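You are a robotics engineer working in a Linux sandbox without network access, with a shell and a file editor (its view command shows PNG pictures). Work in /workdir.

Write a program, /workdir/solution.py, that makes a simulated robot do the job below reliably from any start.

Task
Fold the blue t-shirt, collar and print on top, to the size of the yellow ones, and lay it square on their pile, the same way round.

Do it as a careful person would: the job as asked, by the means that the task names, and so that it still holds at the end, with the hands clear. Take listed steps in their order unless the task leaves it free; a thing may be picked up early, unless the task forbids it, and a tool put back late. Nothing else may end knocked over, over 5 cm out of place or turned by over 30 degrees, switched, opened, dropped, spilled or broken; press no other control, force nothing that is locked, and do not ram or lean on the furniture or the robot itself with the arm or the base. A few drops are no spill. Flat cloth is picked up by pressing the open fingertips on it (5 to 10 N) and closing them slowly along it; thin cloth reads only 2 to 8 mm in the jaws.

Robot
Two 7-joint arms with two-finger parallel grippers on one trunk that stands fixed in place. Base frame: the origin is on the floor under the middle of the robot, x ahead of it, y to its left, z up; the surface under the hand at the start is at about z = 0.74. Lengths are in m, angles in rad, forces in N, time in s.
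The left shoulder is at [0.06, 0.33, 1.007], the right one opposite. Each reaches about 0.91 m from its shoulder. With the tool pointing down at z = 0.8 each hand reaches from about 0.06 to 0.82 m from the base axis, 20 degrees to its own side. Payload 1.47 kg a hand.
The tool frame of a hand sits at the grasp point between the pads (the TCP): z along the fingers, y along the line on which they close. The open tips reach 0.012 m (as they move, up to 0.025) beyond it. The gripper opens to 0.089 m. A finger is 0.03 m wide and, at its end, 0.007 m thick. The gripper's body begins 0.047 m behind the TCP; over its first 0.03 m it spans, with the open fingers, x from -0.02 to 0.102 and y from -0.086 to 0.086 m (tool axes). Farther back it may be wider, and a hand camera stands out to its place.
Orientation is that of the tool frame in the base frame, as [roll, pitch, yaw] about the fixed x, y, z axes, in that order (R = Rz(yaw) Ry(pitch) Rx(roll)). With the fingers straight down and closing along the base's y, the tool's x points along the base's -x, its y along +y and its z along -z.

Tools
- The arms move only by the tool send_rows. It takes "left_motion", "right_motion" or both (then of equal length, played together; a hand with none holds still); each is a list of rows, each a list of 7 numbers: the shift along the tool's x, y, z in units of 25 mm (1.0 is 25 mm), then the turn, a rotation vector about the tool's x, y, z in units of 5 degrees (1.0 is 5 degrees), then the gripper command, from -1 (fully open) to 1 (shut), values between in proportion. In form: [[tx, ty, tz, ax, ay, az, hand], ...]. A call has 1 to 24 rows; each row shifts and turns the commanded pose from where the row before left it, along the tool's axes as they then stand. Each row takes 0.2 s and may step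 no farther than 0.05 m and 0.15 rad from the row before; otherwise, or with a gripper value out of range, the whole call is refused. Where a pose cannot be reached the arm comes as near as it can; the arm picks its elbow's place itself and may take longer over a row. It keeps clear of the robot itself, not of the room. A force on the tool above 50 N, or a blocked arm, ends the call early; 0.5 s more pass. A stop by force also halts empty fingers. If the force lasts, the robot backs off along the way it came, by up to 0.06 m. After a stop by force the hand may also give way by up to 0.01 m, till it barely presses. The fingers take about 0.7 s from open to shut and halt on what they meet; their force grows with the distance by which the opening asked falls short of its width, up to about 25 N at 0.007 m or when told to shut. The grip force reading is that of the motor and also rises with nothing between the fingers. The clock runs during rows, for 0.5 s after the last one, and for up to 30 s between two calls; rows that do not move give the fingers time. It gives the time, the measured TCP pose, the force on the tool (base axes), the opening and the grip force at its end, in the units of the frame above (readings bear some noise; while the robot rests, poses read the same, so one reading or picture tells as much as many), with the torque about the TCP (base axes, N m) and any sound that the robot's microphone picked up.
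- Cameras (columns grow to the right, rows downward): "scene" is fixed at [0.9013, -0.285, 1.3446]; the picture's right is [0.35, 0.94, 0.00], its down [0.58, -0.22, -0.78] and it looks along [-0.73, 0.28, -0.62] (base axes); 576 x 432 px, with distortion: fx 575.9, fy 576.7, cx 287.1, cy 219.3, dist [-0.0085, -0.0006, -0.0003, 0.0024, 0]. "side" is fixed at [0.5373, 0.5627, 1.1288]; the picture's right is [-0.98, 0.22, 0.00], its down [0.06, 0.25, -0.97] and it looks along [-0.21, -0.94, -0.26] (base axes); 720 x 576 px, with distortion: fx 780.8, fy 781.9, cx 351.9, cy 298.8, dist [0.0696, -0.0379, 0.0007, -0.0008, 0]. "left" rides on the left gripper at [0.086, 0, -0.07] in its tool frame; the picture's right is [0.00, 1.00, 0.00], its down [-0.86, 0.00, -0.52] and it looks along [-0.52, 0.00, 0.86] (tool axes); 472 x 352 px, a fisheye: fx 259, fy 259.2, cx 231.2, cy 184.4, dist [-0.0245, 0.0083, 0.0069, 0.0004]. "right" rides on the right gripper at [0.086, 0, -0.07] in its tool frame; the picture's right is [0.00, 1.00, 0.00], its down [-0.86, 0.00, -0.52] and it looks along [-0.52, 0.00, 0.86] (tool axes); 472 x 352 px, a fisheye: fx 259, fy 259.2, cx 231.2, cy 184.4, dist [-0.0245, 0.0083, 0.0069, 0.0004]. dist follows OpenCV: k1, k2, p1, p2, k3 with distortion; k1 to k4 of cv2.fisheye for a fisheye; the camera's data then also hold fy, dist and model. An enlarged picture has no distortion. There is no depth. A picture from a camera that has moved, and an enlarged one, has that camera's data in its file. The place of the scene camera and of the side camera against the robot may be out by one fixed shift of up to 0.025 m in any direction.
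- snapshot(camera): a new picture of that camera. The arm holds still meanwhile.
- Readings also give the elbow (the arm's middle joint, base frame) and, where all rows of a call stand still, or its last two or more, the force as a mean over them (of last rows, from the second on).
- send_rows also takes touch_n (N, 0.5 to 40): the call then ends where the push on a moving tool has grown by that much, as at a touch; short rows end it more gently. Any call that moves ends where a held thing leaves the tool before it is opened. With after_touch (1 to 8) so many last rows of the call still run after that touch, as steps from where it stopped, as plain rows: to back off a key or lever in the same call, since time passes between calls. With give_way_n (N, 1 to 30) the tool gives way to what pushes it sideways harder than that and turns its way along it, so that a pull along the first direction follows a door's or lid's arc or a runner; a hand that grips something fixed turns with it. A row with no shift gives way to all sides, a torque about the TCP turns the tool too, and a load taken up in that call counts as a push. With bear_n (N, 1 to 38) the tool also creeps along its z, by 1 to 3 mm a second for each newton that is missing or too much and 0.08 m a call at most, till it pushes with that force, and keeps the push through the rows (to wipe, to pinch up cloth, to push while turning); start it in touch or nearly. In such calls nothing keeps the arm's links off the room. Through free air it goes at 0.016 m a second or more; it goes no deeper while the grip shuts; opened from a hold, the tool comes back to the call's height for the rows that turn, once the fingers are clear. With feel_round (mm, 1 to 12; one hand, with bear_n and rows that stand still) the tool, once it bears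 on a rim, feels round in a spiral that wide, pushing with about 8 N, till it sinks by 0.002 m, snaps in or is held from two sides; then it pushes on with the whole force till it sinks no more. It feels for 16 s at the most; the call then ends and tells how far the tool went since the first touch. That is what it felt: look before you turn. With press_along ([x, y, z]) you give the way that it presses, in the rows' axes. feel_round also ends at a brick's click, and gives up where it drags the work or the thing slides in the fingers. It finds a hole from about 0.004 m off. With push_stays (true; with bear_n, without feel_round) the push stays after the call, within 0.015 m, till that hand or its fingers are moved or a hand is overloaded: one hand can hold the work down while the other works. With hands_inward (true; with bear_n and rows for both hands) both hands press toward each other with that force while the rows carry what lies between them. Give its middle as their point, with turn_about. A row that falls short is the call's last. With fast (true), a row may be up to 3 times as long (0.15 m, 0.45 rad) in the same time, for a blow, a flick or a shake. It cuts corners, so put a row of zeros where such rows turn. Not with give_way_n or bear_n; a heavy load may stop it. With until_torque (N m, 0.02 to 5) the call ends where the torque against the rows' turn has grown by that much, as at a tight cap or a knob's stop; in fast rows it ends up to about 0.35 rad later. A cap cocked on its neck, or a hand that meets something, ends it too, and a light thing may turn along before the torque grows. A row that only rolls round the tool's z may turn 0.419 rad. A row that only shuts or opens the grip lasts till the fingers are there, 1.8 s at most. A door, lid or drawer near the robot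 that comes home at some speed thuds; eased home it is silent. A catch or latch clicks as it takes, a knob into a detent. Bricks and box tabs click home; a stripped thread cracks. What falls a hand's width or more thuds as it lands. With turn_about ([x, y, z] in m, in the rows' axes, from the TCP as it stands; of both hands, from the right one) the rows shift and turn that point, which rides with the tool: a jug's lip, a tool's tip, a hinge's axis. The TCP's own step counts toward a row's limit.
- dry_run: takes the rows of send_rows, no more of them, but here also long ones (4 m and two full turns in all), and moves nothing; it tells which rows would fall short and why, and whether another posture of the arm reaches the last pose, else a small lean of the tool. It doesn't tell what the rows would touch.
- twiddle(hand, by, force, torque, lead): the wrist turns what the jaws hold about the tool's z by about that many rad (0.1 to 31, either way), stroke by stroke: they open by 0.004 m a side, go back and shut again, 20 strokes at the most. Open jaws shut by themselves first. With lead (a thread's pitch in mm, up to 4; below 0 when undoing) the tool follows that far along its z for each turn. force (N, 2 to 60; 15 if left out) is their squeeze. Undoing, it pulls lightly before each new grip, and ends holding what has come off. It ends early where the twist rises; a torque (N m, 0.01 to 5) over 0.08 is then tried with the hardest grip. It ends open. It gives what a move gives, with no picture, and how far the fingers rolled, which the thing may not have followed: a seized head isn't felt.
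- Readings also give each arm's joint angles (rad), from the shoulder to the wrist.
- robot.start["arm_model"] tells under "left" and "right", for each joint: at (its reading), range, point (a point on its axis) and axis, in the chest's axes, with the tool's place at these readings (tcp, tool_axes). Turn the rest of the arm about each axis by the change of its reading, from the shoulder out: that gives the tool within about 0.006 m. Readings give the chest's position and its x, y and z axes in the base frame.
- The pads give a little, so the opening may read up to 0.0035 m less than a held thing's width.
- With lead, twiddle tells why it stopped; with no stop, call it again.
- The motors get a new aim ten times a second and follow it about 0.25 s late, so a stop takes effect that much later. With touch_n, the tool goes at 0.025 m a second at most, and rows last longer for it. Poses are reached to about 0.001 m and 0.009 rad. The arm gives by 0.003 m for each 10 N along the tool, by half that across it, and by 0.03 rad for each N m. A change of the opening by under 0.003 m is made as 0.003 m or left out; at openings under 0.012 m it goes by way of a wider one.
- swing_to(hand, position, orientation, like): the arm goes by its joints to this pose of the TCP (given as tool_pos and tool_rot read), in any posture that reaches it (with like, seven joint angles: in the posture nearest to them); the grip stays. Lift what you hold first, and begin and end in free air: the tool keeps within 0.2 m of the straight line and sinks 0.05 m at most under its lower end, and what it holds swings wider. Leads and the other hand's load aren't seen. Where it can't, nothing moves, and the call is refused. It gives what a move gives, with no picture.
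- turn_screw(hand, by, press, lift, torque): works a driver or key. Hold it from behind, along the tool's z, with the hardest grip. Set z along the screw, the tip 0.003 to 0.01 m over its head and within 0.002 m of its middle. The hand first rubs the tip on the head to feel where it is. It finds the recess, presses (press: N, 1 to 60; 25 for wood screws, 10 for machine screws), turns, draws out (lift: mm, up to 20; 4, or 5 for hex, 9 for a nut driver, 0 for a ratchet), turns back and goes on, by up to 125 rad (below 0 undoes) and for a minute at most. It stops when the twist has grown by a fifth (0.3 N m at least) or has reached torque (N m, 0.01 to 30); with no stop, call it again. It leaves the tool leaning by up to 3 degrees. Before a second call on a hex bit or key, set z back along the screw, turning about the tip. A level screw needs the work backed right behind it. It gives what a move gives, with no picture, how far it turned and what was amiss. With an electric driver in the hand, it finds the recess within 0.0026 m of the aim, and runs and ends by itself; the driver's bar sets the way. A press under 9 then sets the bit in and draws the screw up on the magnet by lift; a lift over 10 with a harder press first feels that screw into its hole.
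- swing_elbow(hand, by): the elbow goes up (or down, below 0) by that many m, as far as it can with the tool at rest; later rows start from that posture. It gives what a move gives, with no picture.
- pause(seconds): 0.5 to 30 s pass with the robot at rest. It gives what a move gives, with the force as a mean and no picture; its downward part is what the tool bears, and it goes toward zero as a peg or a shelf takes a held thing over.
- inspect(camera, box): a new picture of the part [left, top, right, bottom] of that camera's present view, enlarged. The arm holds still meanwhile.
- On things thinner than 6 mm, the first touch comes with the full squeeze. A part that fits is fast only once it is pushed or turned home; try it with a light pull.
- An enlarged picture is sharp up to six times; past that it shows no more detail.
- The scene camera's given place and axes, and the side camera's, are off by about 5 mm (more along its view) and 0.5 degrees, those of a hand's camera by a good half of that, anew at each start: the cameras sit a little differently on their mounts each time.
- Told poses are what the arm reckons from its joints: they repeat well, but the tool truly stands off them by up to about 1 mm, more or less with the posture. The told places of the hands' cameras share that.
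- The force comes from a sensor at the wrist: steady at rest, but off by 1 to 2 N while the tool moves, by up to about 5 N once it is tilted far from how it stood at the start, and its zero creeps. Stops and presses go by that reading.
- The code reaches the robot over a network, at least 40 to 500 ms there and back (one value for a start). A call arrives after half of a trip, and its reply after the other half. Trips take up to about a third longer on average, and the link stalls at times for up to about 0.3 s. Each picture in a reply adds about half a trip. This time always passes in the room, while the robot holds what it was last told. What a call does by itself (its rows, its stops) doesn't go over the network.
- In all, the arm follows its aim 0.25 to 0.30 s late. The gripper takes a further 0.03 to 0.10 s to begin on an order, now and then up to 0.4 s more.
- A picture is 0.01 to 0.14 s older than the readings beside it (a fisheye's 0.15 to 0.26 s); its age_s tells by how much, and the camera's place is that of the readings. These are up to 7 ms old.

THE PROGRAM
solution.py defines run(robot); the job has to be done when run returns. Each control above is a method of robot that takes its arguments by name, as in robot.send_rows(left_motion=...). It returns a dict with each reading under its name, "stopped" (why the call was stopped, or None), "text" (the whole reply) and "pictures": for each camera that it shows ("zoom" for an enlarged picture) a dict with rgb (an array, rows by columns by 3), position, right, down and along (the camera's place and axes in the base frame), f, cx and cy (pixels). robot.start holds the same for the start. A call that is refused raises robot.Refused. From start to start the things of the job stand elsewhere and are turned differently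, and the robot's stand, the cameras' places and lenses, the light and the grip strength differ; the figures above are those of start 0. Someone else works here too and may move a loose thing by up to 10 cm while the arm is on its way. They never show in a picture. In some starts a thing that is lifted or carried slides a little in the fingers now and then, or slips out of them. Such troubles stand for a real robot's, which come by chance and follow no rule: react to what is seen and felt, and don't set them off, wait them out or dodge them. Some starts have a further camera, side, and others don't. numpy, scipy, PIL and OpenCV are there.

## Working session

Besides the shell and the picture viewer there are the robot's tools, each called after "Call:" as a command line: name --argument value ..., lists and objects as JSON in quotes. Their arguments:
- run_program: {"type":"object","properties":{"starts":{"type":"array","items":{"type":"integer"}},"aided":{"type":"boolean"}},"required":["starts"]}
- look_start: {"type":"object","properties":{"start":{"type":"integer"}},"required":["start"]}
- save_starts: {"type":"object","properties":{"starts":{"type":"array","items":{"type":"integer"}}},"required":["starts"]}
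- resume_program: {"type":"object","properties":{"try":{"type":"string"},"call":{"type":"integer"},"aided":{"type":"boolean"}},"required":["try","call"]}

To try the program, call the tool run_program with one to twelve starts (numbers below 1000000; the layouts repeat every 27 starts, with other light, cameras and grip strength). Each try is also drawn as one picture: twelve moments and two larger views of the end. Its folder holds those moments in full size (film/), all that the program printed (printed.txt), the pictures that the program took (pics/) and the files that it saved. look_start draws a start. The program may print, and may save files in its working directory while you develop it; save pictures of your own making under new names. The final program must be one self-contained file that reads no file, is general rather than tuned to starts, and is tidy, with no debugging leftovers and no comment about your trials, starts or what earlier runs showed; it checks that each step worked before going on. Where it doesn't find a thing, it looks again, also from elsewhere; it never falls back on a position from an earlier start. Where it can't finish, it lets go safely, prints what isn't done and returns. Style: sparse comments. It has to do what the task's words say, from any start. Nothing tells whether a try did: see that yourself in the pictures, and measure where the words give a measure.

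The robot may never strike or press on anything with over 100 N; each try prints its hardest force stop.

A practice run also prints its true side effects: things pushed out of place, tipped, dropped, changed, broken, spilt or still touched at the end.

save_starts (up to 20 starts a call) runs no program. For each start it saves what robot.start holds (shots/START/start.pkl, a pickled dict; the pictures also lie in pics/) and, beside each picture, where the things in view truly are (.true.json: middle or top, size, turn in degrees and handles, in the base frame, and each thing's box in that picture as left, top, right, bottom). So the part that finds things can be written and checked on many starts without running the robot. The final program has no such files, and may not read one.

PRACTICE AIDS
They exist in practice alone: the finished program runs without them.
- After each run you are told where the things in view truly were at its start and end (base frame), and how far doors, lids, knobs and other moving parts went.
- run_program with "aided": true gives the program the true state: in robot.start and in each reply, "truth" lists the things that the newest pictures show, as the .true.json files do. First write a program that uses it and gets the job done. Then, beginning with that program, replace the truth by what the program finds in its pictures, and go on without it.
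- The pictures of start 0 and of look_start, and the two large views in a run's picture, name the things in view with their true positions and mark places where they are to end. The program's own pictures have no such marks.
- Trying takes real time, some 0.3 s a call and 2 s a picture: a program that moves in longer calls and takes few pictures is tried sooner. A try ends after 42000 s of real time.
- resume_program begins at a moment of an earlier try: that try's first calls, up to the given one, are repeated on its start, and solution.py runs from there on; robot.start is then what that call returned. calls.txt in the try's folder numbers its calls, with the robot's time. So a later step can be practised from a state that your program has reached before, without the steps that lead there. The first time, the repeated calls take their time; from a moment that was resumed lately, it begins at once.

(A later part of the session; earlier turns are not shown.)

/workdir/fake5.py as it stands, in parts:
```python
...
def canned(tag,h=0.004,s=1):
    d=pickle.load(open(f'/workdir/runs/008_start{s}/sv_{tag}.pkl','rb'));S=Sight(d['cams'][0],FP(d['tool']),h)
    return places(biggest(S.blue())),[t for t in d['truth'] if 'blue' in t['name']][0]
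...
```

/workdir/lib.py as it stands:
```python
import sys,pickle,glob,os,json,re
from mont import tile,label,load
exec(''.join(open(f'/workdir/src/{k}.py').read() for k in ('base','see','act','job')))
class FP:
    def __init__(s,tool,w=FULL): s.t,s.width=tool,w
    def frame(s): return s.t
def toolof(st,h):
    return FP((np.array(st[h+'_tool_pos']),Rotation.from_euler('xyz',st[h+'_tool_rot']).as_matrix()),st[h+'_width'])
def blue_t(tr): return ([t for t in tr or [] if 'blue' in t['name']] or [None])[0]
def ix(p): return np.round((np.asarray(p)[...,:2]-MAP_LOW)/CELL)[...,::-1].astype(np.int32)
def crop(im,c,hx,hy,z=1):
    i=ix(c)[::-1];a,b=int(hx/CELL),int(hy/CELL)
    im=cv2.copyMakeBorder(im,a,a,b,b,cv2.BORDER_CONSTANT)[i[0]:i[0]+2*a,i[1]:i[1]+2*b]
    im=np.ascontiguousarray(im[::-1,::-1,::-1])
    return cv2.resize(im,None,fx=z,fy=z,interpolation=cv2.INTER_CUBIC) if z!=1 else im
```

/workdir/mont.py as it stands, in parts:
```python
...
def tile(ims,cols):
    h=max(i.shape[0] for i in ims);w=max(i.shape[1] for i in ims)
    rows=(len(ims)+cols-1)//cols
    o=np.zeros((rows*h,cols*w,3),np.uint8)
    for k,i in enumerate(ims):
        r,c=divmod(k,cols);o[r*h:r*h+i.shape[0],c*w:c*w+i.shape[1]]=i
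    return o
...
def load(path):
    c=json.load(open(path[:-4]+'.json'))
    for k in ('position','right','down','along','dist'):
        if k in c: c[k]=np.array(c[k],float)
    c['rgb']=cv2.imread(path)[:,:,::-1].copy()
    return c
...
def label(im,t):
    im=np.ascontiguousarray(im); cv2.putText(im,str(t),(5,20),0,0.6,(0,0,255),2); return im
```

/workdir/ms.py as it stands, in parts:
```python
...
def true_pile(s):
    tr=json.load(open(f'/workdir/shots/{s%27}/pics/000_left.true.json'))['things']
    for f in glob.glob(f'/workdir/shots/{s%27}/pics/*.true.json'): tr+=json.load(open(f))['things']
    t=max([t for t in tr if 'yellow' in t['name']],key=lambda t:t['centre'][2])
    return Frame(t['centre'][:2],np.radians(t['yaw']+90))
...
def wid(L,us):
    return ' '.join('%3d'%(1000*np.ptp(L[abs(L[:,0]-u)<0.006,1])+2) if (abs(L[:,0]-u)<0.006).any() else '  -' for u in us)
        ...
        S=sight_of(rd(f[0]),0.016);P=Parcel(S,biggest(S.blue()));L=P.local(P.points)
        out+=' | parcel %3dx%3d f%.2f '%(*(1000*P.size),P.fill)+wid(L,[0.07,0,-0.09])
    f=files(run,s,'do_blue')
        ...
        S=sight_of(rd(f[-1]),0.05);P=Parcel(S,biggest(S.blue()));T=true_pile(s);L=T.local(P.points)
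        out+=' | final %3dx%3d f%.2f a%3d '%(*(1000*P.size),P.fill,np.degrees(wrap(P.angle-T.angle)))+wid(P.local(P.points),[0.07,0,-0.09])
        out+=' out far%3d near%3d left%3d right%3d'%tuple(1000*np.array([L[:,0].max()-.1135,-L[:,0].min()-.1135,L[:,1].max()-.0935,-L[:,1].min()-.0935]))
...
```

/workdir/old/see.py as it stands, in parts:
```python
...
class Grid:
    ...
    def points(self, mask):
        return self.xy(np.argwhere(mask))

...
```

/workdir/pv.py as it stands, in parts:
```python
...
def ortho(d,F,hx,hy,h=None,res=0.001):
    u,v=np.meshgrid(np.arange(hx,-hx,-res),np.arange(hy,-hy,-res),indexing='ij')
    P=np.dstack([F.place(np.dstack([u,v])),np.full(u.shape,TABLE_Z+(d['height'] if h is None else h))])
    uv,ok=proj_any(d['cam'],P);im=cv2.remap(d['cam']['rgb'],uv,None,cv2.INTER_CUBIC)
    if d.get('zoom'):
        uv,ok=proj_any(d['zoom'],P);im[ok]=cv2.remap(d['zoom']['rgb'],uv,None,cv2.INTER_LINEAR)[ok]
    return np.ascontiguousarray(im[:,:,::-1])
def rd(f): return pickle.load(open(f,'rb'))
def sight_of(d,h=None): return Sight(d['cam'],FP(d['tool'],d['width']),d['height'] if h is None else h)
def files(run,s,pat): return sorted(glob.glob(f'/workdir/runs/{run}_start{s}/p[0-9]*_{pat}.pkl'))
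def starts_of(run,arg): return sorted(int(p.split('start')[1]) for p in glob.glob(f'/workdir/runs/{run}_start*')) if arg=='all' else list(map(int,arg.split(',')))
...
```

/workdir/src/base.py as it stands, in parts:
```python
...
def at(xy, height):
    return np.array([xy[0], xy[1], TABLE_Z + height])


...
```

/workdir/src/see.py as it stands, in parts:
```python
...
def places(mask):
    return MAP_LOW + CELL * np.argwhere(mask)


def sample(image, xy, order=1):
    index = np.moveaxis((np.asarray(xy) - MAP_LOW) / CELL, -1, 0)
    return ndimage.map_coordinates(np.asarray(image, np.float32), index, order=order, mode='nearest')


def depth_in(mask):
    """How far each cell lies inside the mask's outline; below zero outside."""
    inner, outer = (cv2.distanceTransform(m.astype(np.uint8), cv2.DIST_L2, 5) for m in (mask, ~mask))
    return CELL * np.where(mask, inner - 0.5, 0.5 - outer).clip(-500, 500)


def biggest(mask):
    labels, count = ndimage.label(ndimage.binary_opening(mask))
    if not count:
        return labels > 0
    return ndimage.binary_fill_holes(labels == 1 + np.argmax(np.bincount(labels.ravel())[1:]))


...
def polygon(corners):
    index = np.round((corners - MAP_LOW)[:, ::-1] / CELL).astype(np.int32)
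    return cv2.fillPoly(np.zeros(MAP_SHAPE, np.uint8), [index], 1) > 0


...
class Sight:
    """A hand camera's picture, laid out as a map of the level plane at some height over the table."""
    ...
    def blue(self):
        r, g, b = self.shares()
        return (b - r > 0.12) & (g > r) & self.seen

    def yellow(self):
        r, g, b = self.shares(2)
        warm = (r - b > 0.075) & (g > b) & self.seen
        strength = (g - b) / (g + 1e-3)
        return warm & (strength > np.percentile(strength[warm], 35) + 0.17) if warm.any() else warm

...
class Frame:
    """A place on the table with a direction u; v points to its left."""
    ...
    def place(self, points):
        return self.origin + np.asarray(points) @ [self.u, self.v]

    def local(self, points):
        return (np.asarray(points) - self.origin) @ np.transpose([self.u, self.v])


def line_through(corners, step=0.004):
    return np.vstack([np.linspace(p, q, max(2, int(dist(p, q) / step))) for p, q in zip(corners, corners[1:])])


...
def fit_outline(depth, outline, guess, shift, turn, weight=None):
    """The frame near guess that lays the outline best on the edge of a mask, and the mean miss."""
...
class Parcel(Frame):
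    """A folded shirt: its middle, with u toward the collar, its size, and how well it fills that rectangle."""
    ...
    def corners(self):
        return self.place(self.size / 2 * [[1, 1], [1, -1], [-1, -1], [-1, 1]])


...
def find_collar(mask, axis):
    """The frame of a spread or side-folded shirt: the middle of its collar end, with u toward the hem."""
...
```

View /workdir/v/a.png

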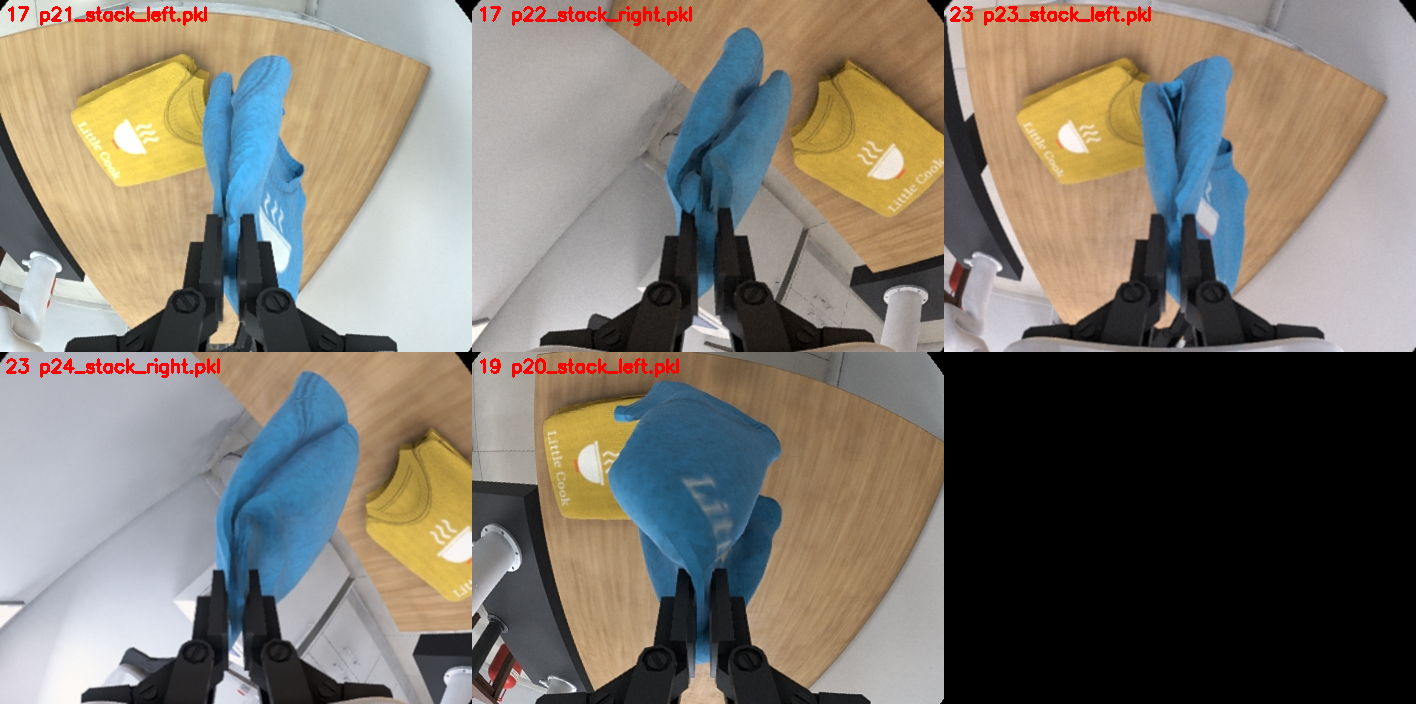

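View /workdir/runs/010_start17/film.png

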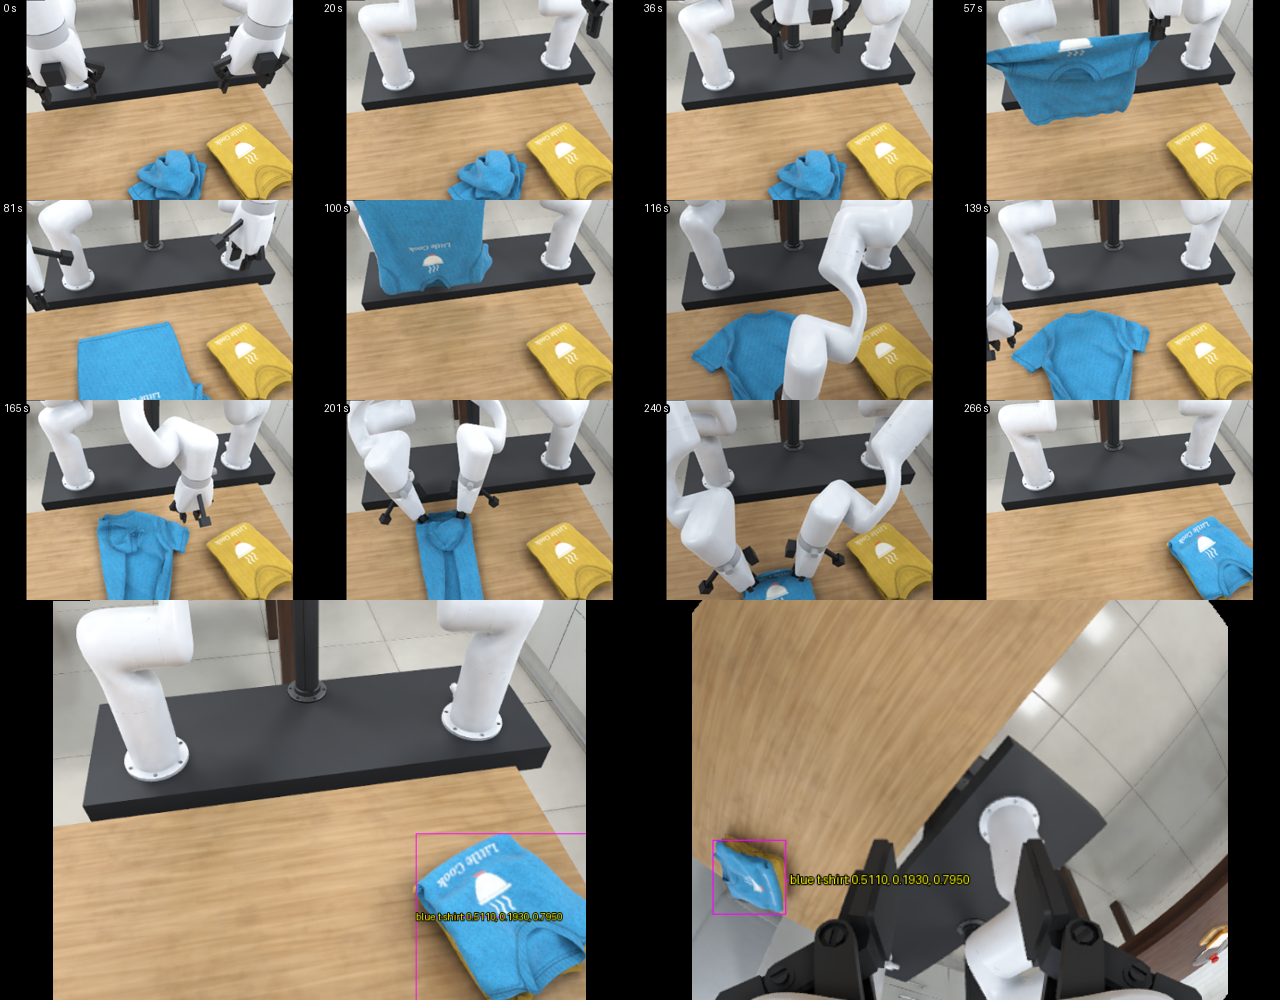

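```bash
cd /workdir && cat > t4.py <<'E'
from ms import *
def S8(s,tag,h):
    d=rd(f'runs/008_start{s}/sv_{tag}.pkl');return Sight(d['cams'][0],FP(d['tool']),h)
for s in starts_of('008','all'):
  try:
    out='%2d'%s
    S=S8(s,'4sides',0.008);m=biggest(S.blue());F,miss=find_collar(m,0.0);out+=' strip '+wid(F.local(places(m)),[0.035,0.1,0.16,0.22,0.3,0.41])
    S=S8(s,'5half',0.016);P=Parcel(S,biggest(S.blue()));out+=' | parcel %3dx%3d f%.2f '%(*(1000*P.size),P.fill)+wid(P.local(P.points),[0.07,0,-0.09])
    S=S8(s,'6pile',0.05);P=Parcel(S,biggest(S.blue()));out+=' | final %3dx%3d f%.2f '%(*(1000*P.size),P.fill)+wid(P.local(P.points),[0.07,0,-0.09])
  except Exception as e: out+=repr(e)[:50]
  print(out)
E
python t4.py; sed -n 95,181p src/e6.py
```

```text
 0 strip 155 160 163 165 164 154 | parcel 204x196 f0.87 182 192 172 | final 215x206 f0.86 199 200 176
 1 strip 181 183 178 177 168 152 | parcel 209x198 f0.90 188 193 186 | final 227x193 f0.86 190 185 179
 2 strip 178 180 172 168 156 142 | parcel 210x199 f0.91 188 198 189 | final 212x192 f0.84 187 186 132
 5 strip 184 186 179 178 166 154 | parcel 210x200 f0.91 190 196 192 | final 214x197 f0.79 196 178 124
 6 strip 178 185 175 171 160 142 | parcel 212x204 f0.91 193 199 196 | final 214x215 f0.88 215 205 190
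 8 strip 178 180 168 162 148 126 | parcel 209x190 f0.91 190 182 174 | final 208x192 f0.86 190 181 164
12 strip 180 184 176 172 166 154 | parcel 218x201 f0.92 191 201 198 | final 212x219 f0.89 212 216 199
13 strip 170 181 174 174 166 152 | parcel 203x198 f0.92 184 194 196 | final 188x161 f0.76 130 153  53
14 strip 156 167 168 165 155 136 | parcel 216x187 f0.89 183 183 175 | final 220x193 f0.89 165 185 172
21 strip 186 186 184 180 176 156 | parcel 215x205 f0.92 198 203 197 | final 226x197 f0.83 189 196 164
22 strip 181 184 175 167 156 130 | parcel 211x189 f0.93 188 186 182 | final 211x193 f0.86 193 185 156
24 strip 170 182 180 180 174 162 | parcel 216x216 f0.88 197 210 212FileNotFoundError(2, 'No such file or directory')
        for attempt in range(2):
            t, pts, _ = survey(a, o - 0.2 * u, '3hem' + h[0])
            if h == 'right':
                neck = np.array(t['neck'][:2])
                far = pts[(pts - o) @ u > -0.05]
                hem = o + (far @ v).mean() * v - (o @ v) * v
                u = unit(hem - neck); v = perp(u)
            p = extreme(pts[(pts - neck) @ u < 0.22], s * v) - (0.005 + 0.007 * attempt) * s * v
            if pinch(a, {h: Pose(p, yaw_for(h, p, v, X), None, 0.032)}):
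                break
            release(a, [h])
        q = neck + 0.095 * u + s * (2 * 0.089 - 0.24 + 0.018) * v
        a.move({h: [Pose(at(xy, z)) for xy, z in arc(p, q, 0.105, 0.014)]}, step=0.03)
        release(a, [h], 0.032, -s * v * 0.02)

    def pair(xy, z, turn=0.0, lean=(0, 0)):
        out = {}
        for h in G:
            d = turned(G[h].tip - m, turn)
            out[h] = Pose(at(xy + d, z), G[h].yaw + turn, np.array(lean) - 0.22 * unit(d))
        return out
    def follow(way, step):
        poses = [pair(*w) for w in way]
        a.move({h: [p[h] for p in poses] for h in G}, step=step)

    for attempt in range(2):
        t, pts, _ = survey(a, o - 0.2 * u, '4sides')
        uu, vv = (pts - neck) @ u, (pts - neck) @ v
        mid = (np.percentile(vv[uu < 0.12], 1) + np.percentile(vv[uu < 0.12], 99)) / 2
        end = lambda y: neck + y * v + uu[np.abs(vv - y) < 0.012].min() * u
        G = {h: Pose(end(mid + SIDE[h] * 0.068) + (0.016 + 0.006 * attempt) * u, angle_of(u) + SIDE[h] * D(250), -0.22 * SIDE[h] * v, 0.045) for h in HANDS}
        if pinch(a, G):
            break
        release(a, HANDS, 0.045)
    m = (G['left'].tip + G['right'].tip) / 2
    run_ = 2 * (0.205 - (m - neck) @ u) - 0.025
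    follow(arc(m, m + u * run_, 0.40 * run_, 0.024, 8), 0.035)
    release(a, HANDS, 0.045, 0.02 * u)
    t, pts, _ = survey(a, o - 0.1 * u, '5half', height=0.015)
    shots(a)

    uu, vv = (pts - neck) @ u, (pts - neck) @ v
    mid = (np.percentile(vv, 1) + np.percentile(vv, 99)) / 2
    offs = {'left': 0.0} if hands == 1 else {'left': 0.068, 'right': -0.068}
    if scoop:
        width = 0.06
        G = {h: Pose(end(mid + y), angle_of(u) + SIDE[h] * D(270), scoop * u - 0.22 * np.sign(y) * v, width) for h, y in offs.items()}
        if hands == 1:
            G['left'].yaw = yaw_for('left', G['left'].tip, u, Y)
        back = width / 2 * np.cos(scoop)
        low = {h: lowest(g) + 0.001 for h, g in G.items()}
        travel(a, {h: Pose(at(g.tip - 0.03 * u + 0.1 * (hands - 1) * SIDE[h] * Y, 0.18), g.yaw, g.lean, width) for h, g in G.items()})
        a.move({h: [Pose(at(g.tip + (back - 0.02) * u, low[h] + z), None, g.lean) for z in (0.05, 0.01, 0.0)] for h, g in G.items()})
        a.move({h: [Pose(at(g.tip + (back + depth) * u, low[h]), None, g.lean)] for h, g in G.items()}, step=0.012)
        shots(a, 'left')
        a.move({h: [Pose(at(g.tip + (depth + back * k) * u, 0.001 + lowest(Pose(None, g.yaw, g.lean, width * k))), None, g.lean, width * k) for k in (0.75, 0.5, 0.25)] for h, g in G.items()})
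        a.jaws(list(G), [0, 0])
        say('SCOOP', [a.opening(h) for h in G])
        for g in G.values():
            g.tip = g.tip + depth * u
        eaten = depth
    else:
        G = {h: Pose(end(mid + y) + depth * u, angle_of(u) + SIDE[h] * D(270) if hands == 2 else yaw_for(h, end(mid), u, Y), -0.22 * np.sign(y) * v, 0.05) for h, y in offs.items()}
        pinch(a, G, 0.003)
        eaten = depth + 0.005
    shots(a, 'left')
    m = np.mean([g.tip for g in G.values()], 0)
    turn = wrap(angle_of(pu) - angle_of(u))
    far, near = pile + 0.115 * pu, pile - 0.115 * pu
    hang = 0.235 - eaten
    follow([(m, 0.04, 0, scoop * u), (m + 0.05 * u, 0.15, 0, 0.6 * scoop * u), (m + 0.12 * u, hang + 0.075, 0), (far + 0.03 * drag * pu, hang + 0.075, turn)], 0.03)
    shots(a)
    room = np.clip((near[0] - 0.2) / 0.25, 0.3, 1) * scoop * pu
    way = [(far + 0.035 * pu, hang + 0.015, turn), (far - 0.03 * pu, hang + 0.015, turn)] if drag else [(far + 0.005 * pu, hang + 0.042, turn), (far - 0.03 * pu, hang + 0.025, turn)]
    follow(way + [(near + (eaten + 0.03) * pu, 0.085, turn, room), (near + eaten * pu, 0.056, turn, room)], 0.025)
    shots(a)
    if scoop:
        ways = {}
        for h in G:
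            p = a.pose(h)
            rise = lambda w_: lowest(Pose(None, p.yaw, p.lean, w_)) - lowest(Pose(None, p.yaw, p.lean, 0.01))
            ways[h] = [Pose(p.tip + [0, 0, rise(0.04)], None, p.lean, 0.04), Pose(p.tip + [*(-(depth + 0.02) * pu), rise(0.04) + 0.005], None, p.lean), Pose(p.tip + [*(-(depth + 0.03) * pu), 0.12], None, p.lean)]
        a.move(ways, step=0.02)
    else:
        release(a, list(G), 0.05, -0.01 * pu)
    survey(a, pile, '6pile', 'left')
    shots(a)
```

```bash
cd /workdir && sed -n 1,94p src/e6.py | grep -n -i -E "VAR|hands|scoop|drag" | cut -c1-420; grep -h -i -E "^VAR|variant" runs/008_start*/log.txt | head -12; python - <<'E'
from ms import *
ims=[]
for s in starts_of('008','all'):
    try: d=rd(f'runs/008_start{s}/sv_6pile.pkl')
    except Exception: continue
    ims.append(label(ortho(dict(cam=d['cams'][0],height=0.05),true_pile(s),0.16,0.16),s))
cv2.imwrite('v/a.png',tile(ims,4))
E
```

```text
5:# hem inset, hands, scoop lean, depth, drag
6:VAR = {1:(0.006,1,0.9,0.03,1),2:(0.010,1,0.9,0.045,0),5:(0.006,1,0,0.004,1),8:(0.010,1,0,0.012,0),21:(0.006,1,0.9,0.045,1),22:(0.010,1,0.7,0.03,0),
50:    hem_in, hands, scoop, depth, drag = VAR[n]
56:    say('variant', n, VAR[n], 'edge', edge, 'yc', yc)
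60:    G = {h: Pose(p + 0.008 * unit(c - p), yaw_for(h, p, perp(c - p), unit(p - c)), None, 0.04) for h, p in zip(HANDS, oc)}
62:    a.move({h: [Pose(at(G[h].tip, 0.08)), Pose([0.5, yc + SIDE[h] * 0.15, 1.0], G[h].yaw - th), Pose([0.42, yc + SIDE[h] * 0.18, 1.12])] for h in HANDS})
65:    a.move({h: [Pose([x, yc + SIDE[h] * w / 2, z]) for x, z in ((x1 - 0.35, 1.08), (x1 - 0.05, 0.78), (x1, 0.752))] for h in HANDS}, step=0.04)
66:    release(a, HANDS, 0.04)
71:        oc = [extreme(pts, unit(-X + SIDE[h] * Y)) for h in HANDS]
73:        G = {h: Pose(p - (hem_in + 0.006 * attempt) * unit(-u + SIDE[h] * v), angle_of(u) + SIDE[h] * D(45), None, 0.034) for h, p in zip(HANDS, oc)}
76:        release(a, HANDS)
79:    a.move({h: [Pose(at(G[h].tip + 0.04 * u, 0.12)), Pose([0.5, yc + SIDE[h] * 0.14, 1.1], SIDE[h] * D(90)), Pose([0.5, yc + SIDE[h] * 0.14, 1.22])] for h in HANDS})
82:    a.move({h: [Pose([x0, yc + SIDE[h] * w / 2, 1.2])] for h in HANDS}, step=0.025)
83:    a.move({h: [Pose([x, yc + SIDE[h] * w / 2, z], SIDE[h] * D(yaw)) for x, z, yaw in ((x1 - 0.05, 0.78, 120), (x1, 0.755, 135))] for h in HANDS}, step=0.04)
variant 0 (0.006, 2, 0, 0.006, 1) edge 0.25164899497524706 yc -0.20901815703309523
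variant 1 (0.006, 1, 0.9, 0.03, 1) edge 0.3029301137563492 yc -0.10852627696785674
variant 12 (0.006, 2, 0, 0.006, 0) edge 0.2596483153234568 yc -0.19590245471494372
variant 13 (0.01, 2, 0.7, 0.025, 1) edge 0.25686634728045354 yc -0.19395557068760172
variant 14 (0.006, 2, 0, 0.012, 1) edge 0.3037257769835246 yc -0.13901815703309522
variant 2 (0.01, 1, 0.9, 0.045, 0) edge 0.20090825558037245 yc -0.056999111990181484
variant 21 (0.006, 1, 0.9, 0.045, 1) edge 0.2569764488981613 yc -0.03
variant 22 (0.01, 1, 0.7, 0.03, 0) edge 0.25388595201000536 yc -0.03579057925525769
variant 24 (0.01, 2, 0.7, 0.025, 0) edge 0.30098138756393444 yc -0.1049555706876017
variant 5 (0.006, 1, 0, 0.004, 1) edge 0.2529981342710343 yc -0.04895557068760176
variant 6 (0.01, 2, 0, 0.012, 0) edge 0.2006939332890425 yc -0.1645615324297641
variant 8 (0.01, 1, 0, 0.012, 0) edge 0.2074660462210971 yc -0.09288732340115854
```

View /workdir/v/a.png

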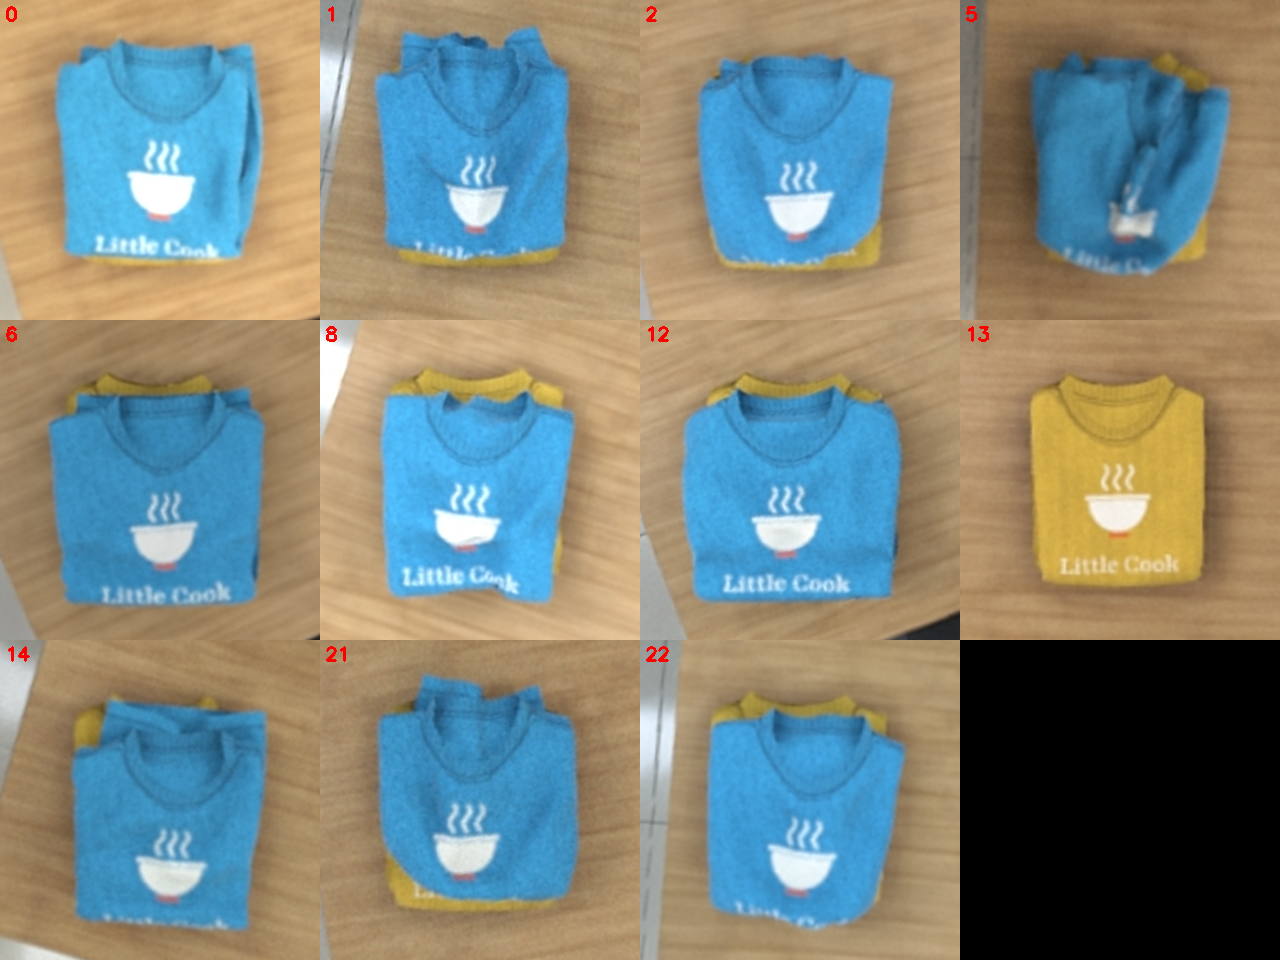

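```bash
cd /workdir && python pv.py 010 all lay_by_hem_blue 0 0.22 0.3 4 0.0015
```

```text
(no output)
```

View /workdir/v/a.png

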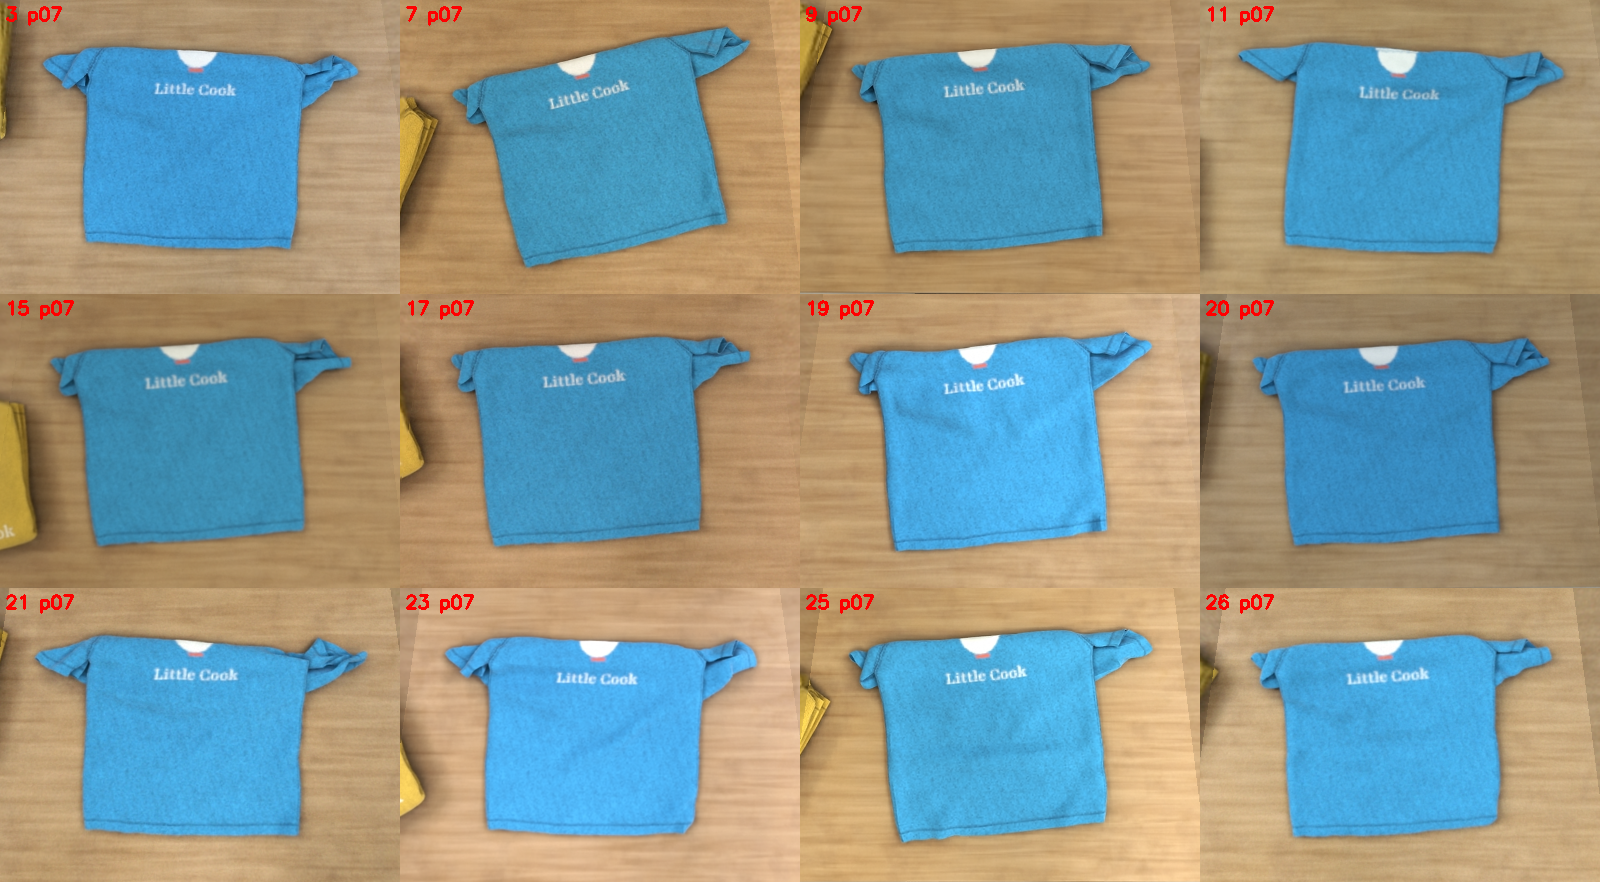

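```bash
cd /workdir
cat > t5.py <<'E'
from ms import *
st=pickle.load(open('shots/0/start.pkl','rb'));m=st['arm_model']['right']
print(type(m), m.keys() if isinstance(m,dict) else len(m))
J=m['joints'] if isinstance(m,dict) and 'joints' in m else m
for j in J: print(j)
for s in starts_of('010','all'):
    f=files('010',s,'fold_sides_blue')
    if not f: continue
    rooms=[l for l in open(f'runs/010_start{s}/log.txt') if l.startswith('ROOM')]
    r=[float(x) for x in re.findall(r'-?[\d.]+',rooms[1])];R=Frame(r[:2],np.radians(r[2]));o=[]
    for g in f:
        S=sight_of(rd(g));mk=biggest(S.blue());F,miss=find_collar(mk,R.angle);L=F.local(places(mk))
        o.append('c%4d %3d a%+.1f m%.1f len%d'%(*(1000*R.local(F.origin)),np.degrees(F.angle-R.angle),miss*1000,1000*L[:,0].max()))
    print(s,' | '.join(o))
E
python t5.py
```

```text
<class 'dict'> dict_keys(['at', 'range', 'point', 'axis', 'slides', 'tcp', 'tool_axes'])
at
range
point
axis
slides
tcp
tool_axes
3 c-399 -18 a+3.6 m1.5 len441 | c-397 -18 a+4.7 m1.5 len441 | c-397 -15 a+4.0 m1.4 len440
7 c-396 -13 a+8.6 m1.7 len440 | c-396 -13 a+14.3 m2.1 len450 | c-396 -14 a+16.6 m2.3 len448 | c-396 -12 a+13.7 m2.1 len441
9 c-392   0 a+1.0 m1.2 len433 | c-386   0 a+4.1 m1.4 len434 | c-386   1 a+3.8 m1.4 len434
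11 c-401  -9 a+3.5 m1.9 len440 | c-399  -7 a+4.5 m1.8 len441 | c-398  -2 a+3.6 m1.8 len439 | c-398  -1 a+2.6 m2.0 len440
17 c-400 -18 a+3.3 m1.2 len443 | c-397 -19 a+4.6 m1.2 len443 | c-396 -19 a+4.3 m1.4 len443
19 c-404 -23 a+3.8 m1.9 len447 | c-403 -20 a+4.9 m1.9 len445 | c-399 -14 a+4.5 m2.0 len449
20 c-394 -19 a+5.1 m1.2 len434 | c-393 -16 a+7.0 m1.6 len437 | c-392 -17 a+6.5 m1.4 len437
21 c-400 -35 a+5.7 m1.3 len448 | c-400 -34 a+6.6 m1.2 len447 | c-398 -29 a+5.6 m1.1 len444 | c-393 -26 a+4.6 m1.3 len437
23 c-401 -13 a+3.1 m1.1 len442 | c-401 -12 a+4.5 m1.2 len444 | c-398  -9 a+3.9 m1.2 len441 | c-397  -9 a+3.5 m1.1 len440
25 c-385  -1 a+0.7 m1.5 len440 | c-382   0 a+0.6 m1.4 len437 | c-382   0 a+0.8 m1.5 len437
26 c-386  -5 a+1.9 m1.2 len437 | c-382  -8 a+3.6 m1.2 len432 | c-381  -5 a+3.0 m1.2 len431
```

```bash
cd /workdir && python - <<'E'
import pickle,numpy as np
from scipy.spatial.transform import Rotation as Ro
m=pickle.load(open('shots/0/start.pkl','rb'))['arm_model']['right']
print(np.round(m['range'],2).tolist(), m['at'])
P,A=np.array(m['point']),np.array(m['axis'])
def meet(i,j):
    M=np.array([A[i],-A[j]]).T;t=np.linalg.lstsq(M,P[j]-P[i],rcond=None)[0];return P[i]+t[0]*A[i],np.linalg.norm(P[i]+t[0]*A[i]-P[j]-t[1]*A[j])
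S,_=meet(0,1);W,e=meet(4,5);print(S,W,e)
for q in np.linspace(m['range'][3][0],1.2,12):
    w=P[3]+Ro.from_rotvec(A[3]*(q-m['at'][3])).apply(W-P[3]);print('%.2f %.4f'%(q,np.linalg.norm(w-S)),end='; ')
E
grep -h "stack send" runs/010_start{9,21}/log.txt | cut -c1-220 | tail -16; cat runs/010_start21/calls.txt | tail -14 | cut -c1-200
```

```text
[[-3.05, 3.05], [-2.02, 2.06], [-3.05, 3.05], [-0.05, 3.16], [-3.05, 3.05], [-1.66, 3.11], [-3.05, 3.05]] [1.31947, -0.71262, -0.70162, 2.04326, -0.43878, 1.66976, -2.43718]
[ 0.06 -0.33  0.  ] [ 0.3285 -0.3037  0.3521] 0.0
-0.05 0.6325; 0.06 0.6397; 0.18 0.6448; 0.29 0.6479; 0.40 0.6489; 0.52 0.6478; 0.63 0.6446; 0.74 0.6393; 0.86 0.6320; 0.97 0.6227; 1.09 0.6113; 1.20 0.5980; 102 stack send_[13] t=228.0 real=3 L 0.639 0.164 0.948 w0.0501 F1 q-0.2,0.5,1.5 | R 0.621 -0.179 0.949 w0.0504 F1 q-0.6,0.5,1.7 
103 stack send_[4] t=230.3 real=1 L 0.639 0.061 0.846 w0.0501 F1 q-0.0,0.7,1.7 | R 0.622 -0.080 0.847 w0.0501 F0 q-0.3,0.7,2.0 
106 stack send_[3] t=233.2 real=38 L 0.639 0.063 0.778 w0.0501 F1 q-0.0,0.8,1.7 | R 0.621 -0.081 0.777 w0.0504 F1 q-0.2,0.8,2.0 
107 stack send_[6] t=236.9 real=147 L 0.641 0.059 0.773 w0.0075 F7 q0.0,0.8,1.7 | R 0.624 -0.078 0.776 w0.0087 F8 q-0.2,0.8,2.0 
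108 stack send_[23] t=242.3 real=183 L 0.785 0.308 1.053 w0.0072 F3 q-0.3,0.7,1.1 | R 0.737 0.166 1.045 w0.0075 F3 q0.3,0.9,2.4 
111 stack send_[16] t=247.0 real=166 L 0.587 0.376 0.817 w0.0072 F5 q-0.6,0.5,0.9 | R 0.540 0.237 0.820 w0.0081 F7 q0.6,1.0,2.6 
112 stack send_[7] t=249.3 real=64 L 0.577 0.378 0.935 w0.0492 F1 q-0.7,0.3,0.9 | R 0.529 0.240 0.934 w0.0495 F1 q0.6,0.9,2.6 
104 stack send_[15] t=235.3 real=4 L 0.300 0.550 1.175 w0.0887 F1 q-0.3,-0.5,-0.6 | R 0.586 0.001 1.183 w0.0887 F0 q0.1,0.5,0.8 
108 stack send_[14] t=242.2 real=4 L 0.557 0.163 0.947 w0.0496 F1 q-0.2,0.1,1.6 | R 0.573 -0.182 0.946 w0.0500 F0 q-0.5,0.3,1.4 
109 stack send_[4] t=243.8 real=1 L 0.553 0.059 0.847 w0.0496 F1 q0.0,0.4,1.8 | R 0.572 -0.084 0.847 w0.0500 F1 q-0.2,0.5,1.7 
112 stack send_[3] t=247.1 real=25 L 0.555 0.060 0.777 w0.0496 F1 q0.1,0.6,1.8 | R 0.572 -0.083 0.778 w0.0500 F1 q-0.2,0.7,1.7 
113 stack send_[6] t=250.5 real=123 L 0.559 0.055 0.773 w0.0075 F8 q0.1,0.6,1.8 | R 0.574 -0.080 0.774 w0.0037 F7 q-0.2,0.7,1.7 
114 stack send_[24] t=256.9 real=226 L 0.692 0.381 1.055 w0.0068 F1 q-0.4,0.5,1.1 | R 0.665 0.230 1.045 w0.0027 F1 q0.4,0.8,2.3 
115 stack send_[2] t=258.1 real=41 L 0.695 0.436 1.056 w0.0068 F2 q-0.4,0.6,0.9 | R 0.661 0.284 1.044 w0.0027 F1 q0.5,0.9,2.4 
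118 stack send_[16] t=263.2 real=153 L 0.488 0.476 0.822 w0.0068 F1 q-0.7,0.3,0.6 | R 0.461 0.333 0.822 w0.0027 F1 q0.8,1.1,2.6 
119 stack send_[7] t=266.4 real=56 L 0.481 0.478 0.941 w0.0503 F1 q-0.7,0.1,0.6 | R 0.451 0.336 0.940 w0.0500 F1 q0.8,0.9,2.6 
114 256.9 s send_rows
115 258.1 s send_rows
116 258.5 s snapshot
117 258.9 s snapshot
118 263.2 s send_rows
119 266.4 s send_rows
120 271.8 s send_rows
121 274.3 s swing_to
122 275.6 s pause
123 275.9 s snapshot
124 276.5 s inspect
125 279.9 s send_rows
126 280.2 s snapshot
127 280.6 s snapshot
```

```bash
cd /workdir && python - <<'E'
from ms import *
ims=[]
for s in starts_of('010','all'):
    o=[]
    for pat,k in (('fold_sides_blue',0),('fold_sides_blue',-1),('stack_blue',0),('do_blue',-1)):
        f=files('010',s,pat)
        if f:
            t=blue_t(rd(f[k])['truth']);o.append('%3d'%(1000*(t['top_z']-.74)) if t else ' - ')
    print(s,o)
    p=sorted(glob.glob(f'runs/010_start{s}/pics/*_side.png'))
    if len(p)>1 and s!=15:
        c=load(p[-1]);T=true_pile(s);d=at(T.origin,0.04)-c['position'];z=d@c['along']
        if z>0.1:
            u,v=c['cx']+c['f']*(d@c['right'])/z,c['cy']+c['f']*(d@c['down'])/z;r=c['f']*0.17/z
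            M=np.array([[250/r,0,250-u*250/r],[0,250/r,170-v*250/r]]);ims.append(label(cv2.warpAffine(c['rgb'][:,:,::-1],M,(500,340)),s))
cv2.imwrite('v/a.png',tile(ims,3))
E
```

```text
3 [' 29', ' 38', ' 46', ' 77']
7 [' 32', ' 50', ' 55', ' 82']
9 [' 31', ' 40', ' 43', ' 80']
11 [' 35', ' 38', ' 43', ' 77']
15 []
17 [' 29', ' 39', ' 40', ' 80']
19 [' 31', ' 40', ' 49', ' 95']
20 [' 39', ' 41', ' 39', ' 82']
21 [' 32', ' 41', ' 47', ' 78']
23 [' 34', ' 41', ' 46', ' 79']
25 [' 42', ' 39', ' 46', ' 76']
26 [' 41', ' 41', ' 50', ' 78']
```

View /workdir/v/a.png

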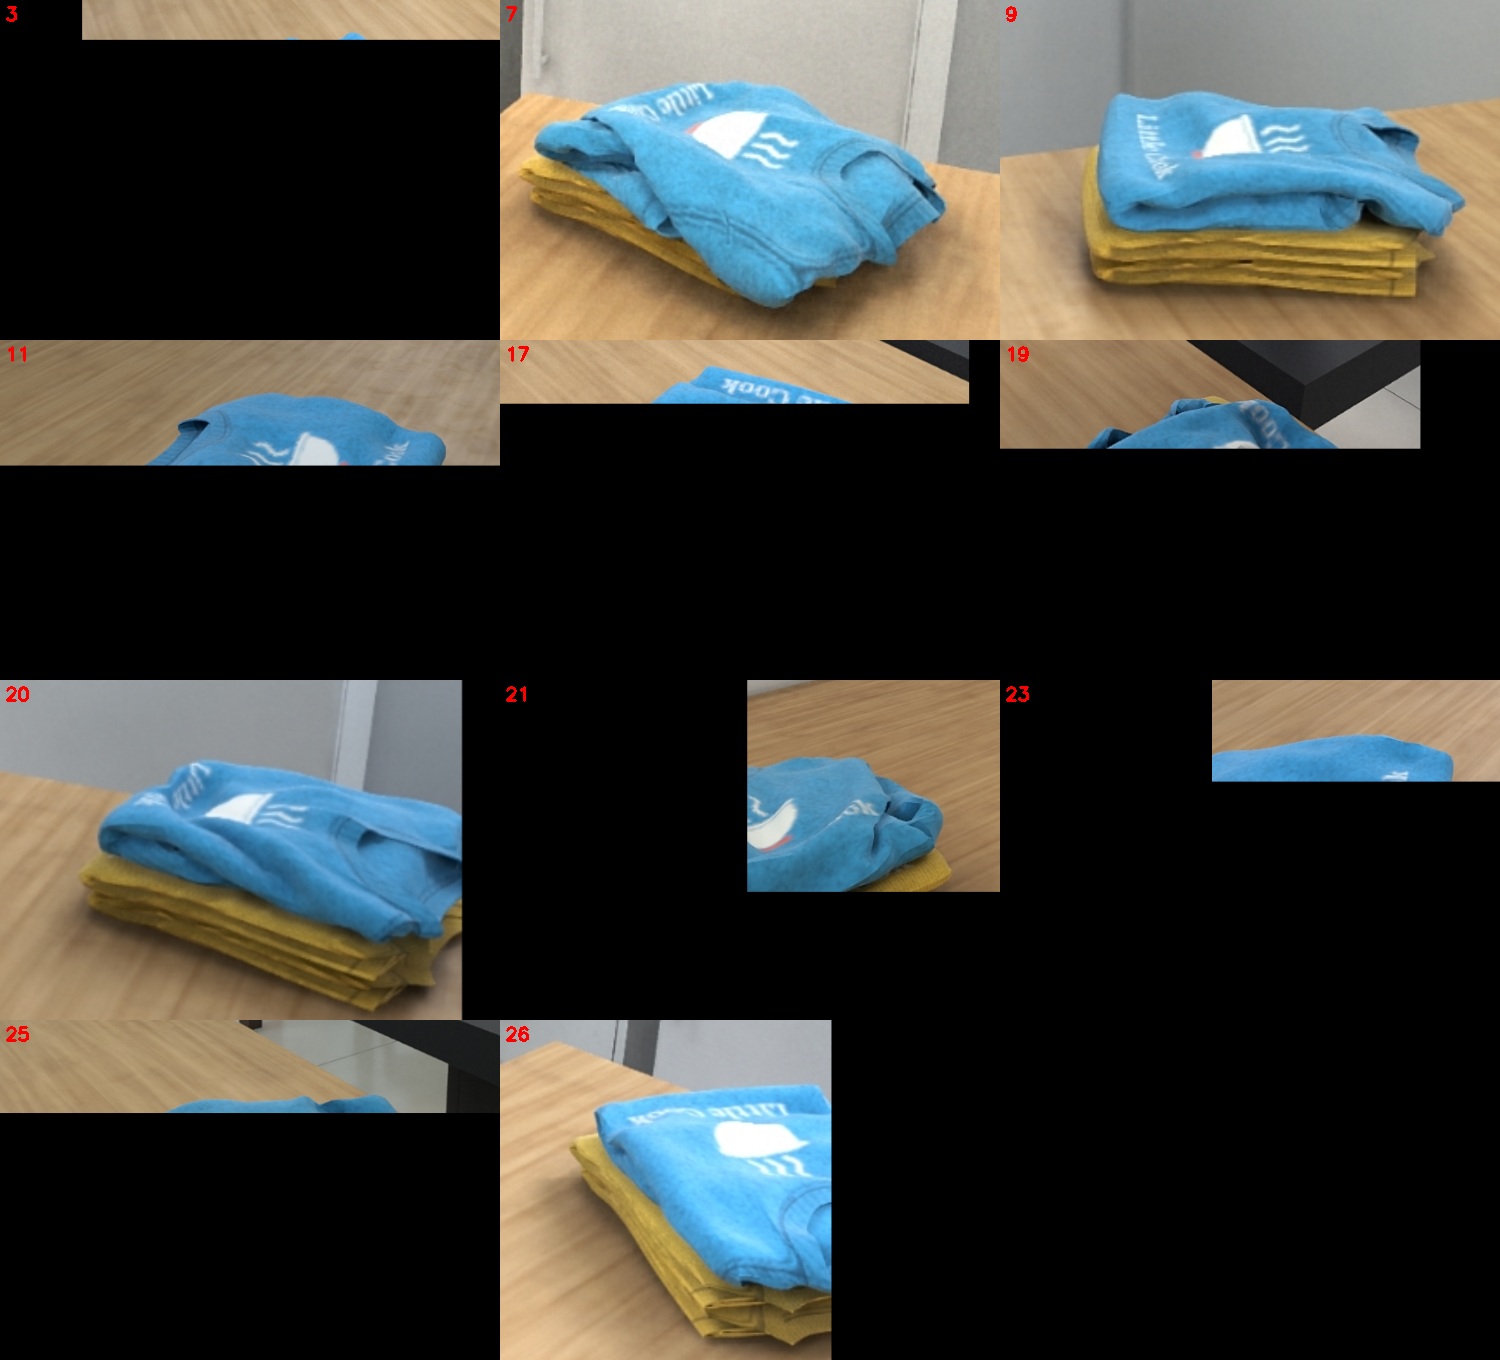

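```bash
cd /workdir && cat > t6.py <<'E'
from ms import *
ims=[];rng=np.random.default_rng(0)
for s in starts_of('010','all'):
    f=files('010',s,'measure_pile_yellow')
    if len(f)<2: continue
    S=sight_of(rd(f[-1]),0.03);T=true_pile(s);tab=polygon(T.place([[.25,.25],[.25,-.25],[-.2,-.25],[-.2,.25]]));P=Parcel(S,biggest(S.yellow()&tab))
    fs=files('010',s,'stack_left')[-1:]+files('010',s,'stack_right')[-1:]
    SS=[sight_of(rd(g),0.035) for g in fs]
    outline=P.local(cv2.convexHull(P.points.astype(np.float32))[:,0]);outline=line_through(list(outline)+[outline[0]],0.008)
    o=[]
    known=[S.seen&~ndimage.binary_dilation(S.blue(),iterations=4) for S in SS]
    ys=[biggest(S.yellow()&tab) for S in SS]
    for y,k in zip(ys,known):
        k=ndimage.binary_erosion(k,iterations=3)
        F,miss=fit_outline(depth_in(y),outline,Frame(P.origin+rng.uniform(-.07,.07,2),P.angle+rng.uniform(-.15,.15)),0.11,0.3,k)
        o.append('%4d %4d %3d m%.1f vis%.2f'%(*(1000*P.local(F.origin)),np.degrees(F.angle-P.angle),1000*miss,sample(k,P.place(outline),0).mean()))
    print(s,' | '.join(o))
    for S,y in zip(SS,ys):
        im=S.rgb.astype(np.uint8).copy();im[~S.seen]//=3;im[y&~ndimage.binary_erosion(y)]=(255,0,0);cv2.polylines(im,[ix(P.corners())],True,(0,255,0))
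        ims.append(label(crop(im,P.origin,0.24,0.24),s))
cv2.imwrite('v/a.png',tile(ims,6))
E
python t6.py
```

```text
3    4   -3  -3 m3.4 vis0.78 |   10   -9   0 m2.1 vis0.84
7    7    2   2 m3.2 vis0.73 |    9    0   0 m2.4 vis0.65
9    0    7   1 m2.3 vis0.80 |   -5   -5   0 m3.1 vis0.59
11    4    2   2 m2.6 vis0.78 |   12    0   0 m2.3 vis0.78
17    0    1   0 m2.6 vis0.77 |    4   -9   1 m3.3 vis0.85
19   -1    3   0 m1.5 vis0.55
20    4   -2   0 m1.4 vis0.61
21   -2    3   2 m2.2 vis0.78 |   -6  -11   3 m2.6 vis0.56
23    3   -1   1 m2.0 vis0.76 |  -90  -69   2 m4.5 vis0.62
25    4    1   0 m1.8 vis0.77 |    7   -7  -1 m2.2 vis0.77
26    3    3   0 m1.9 vis0.79 |   34   -8   2 m3.7 vis0.72
```

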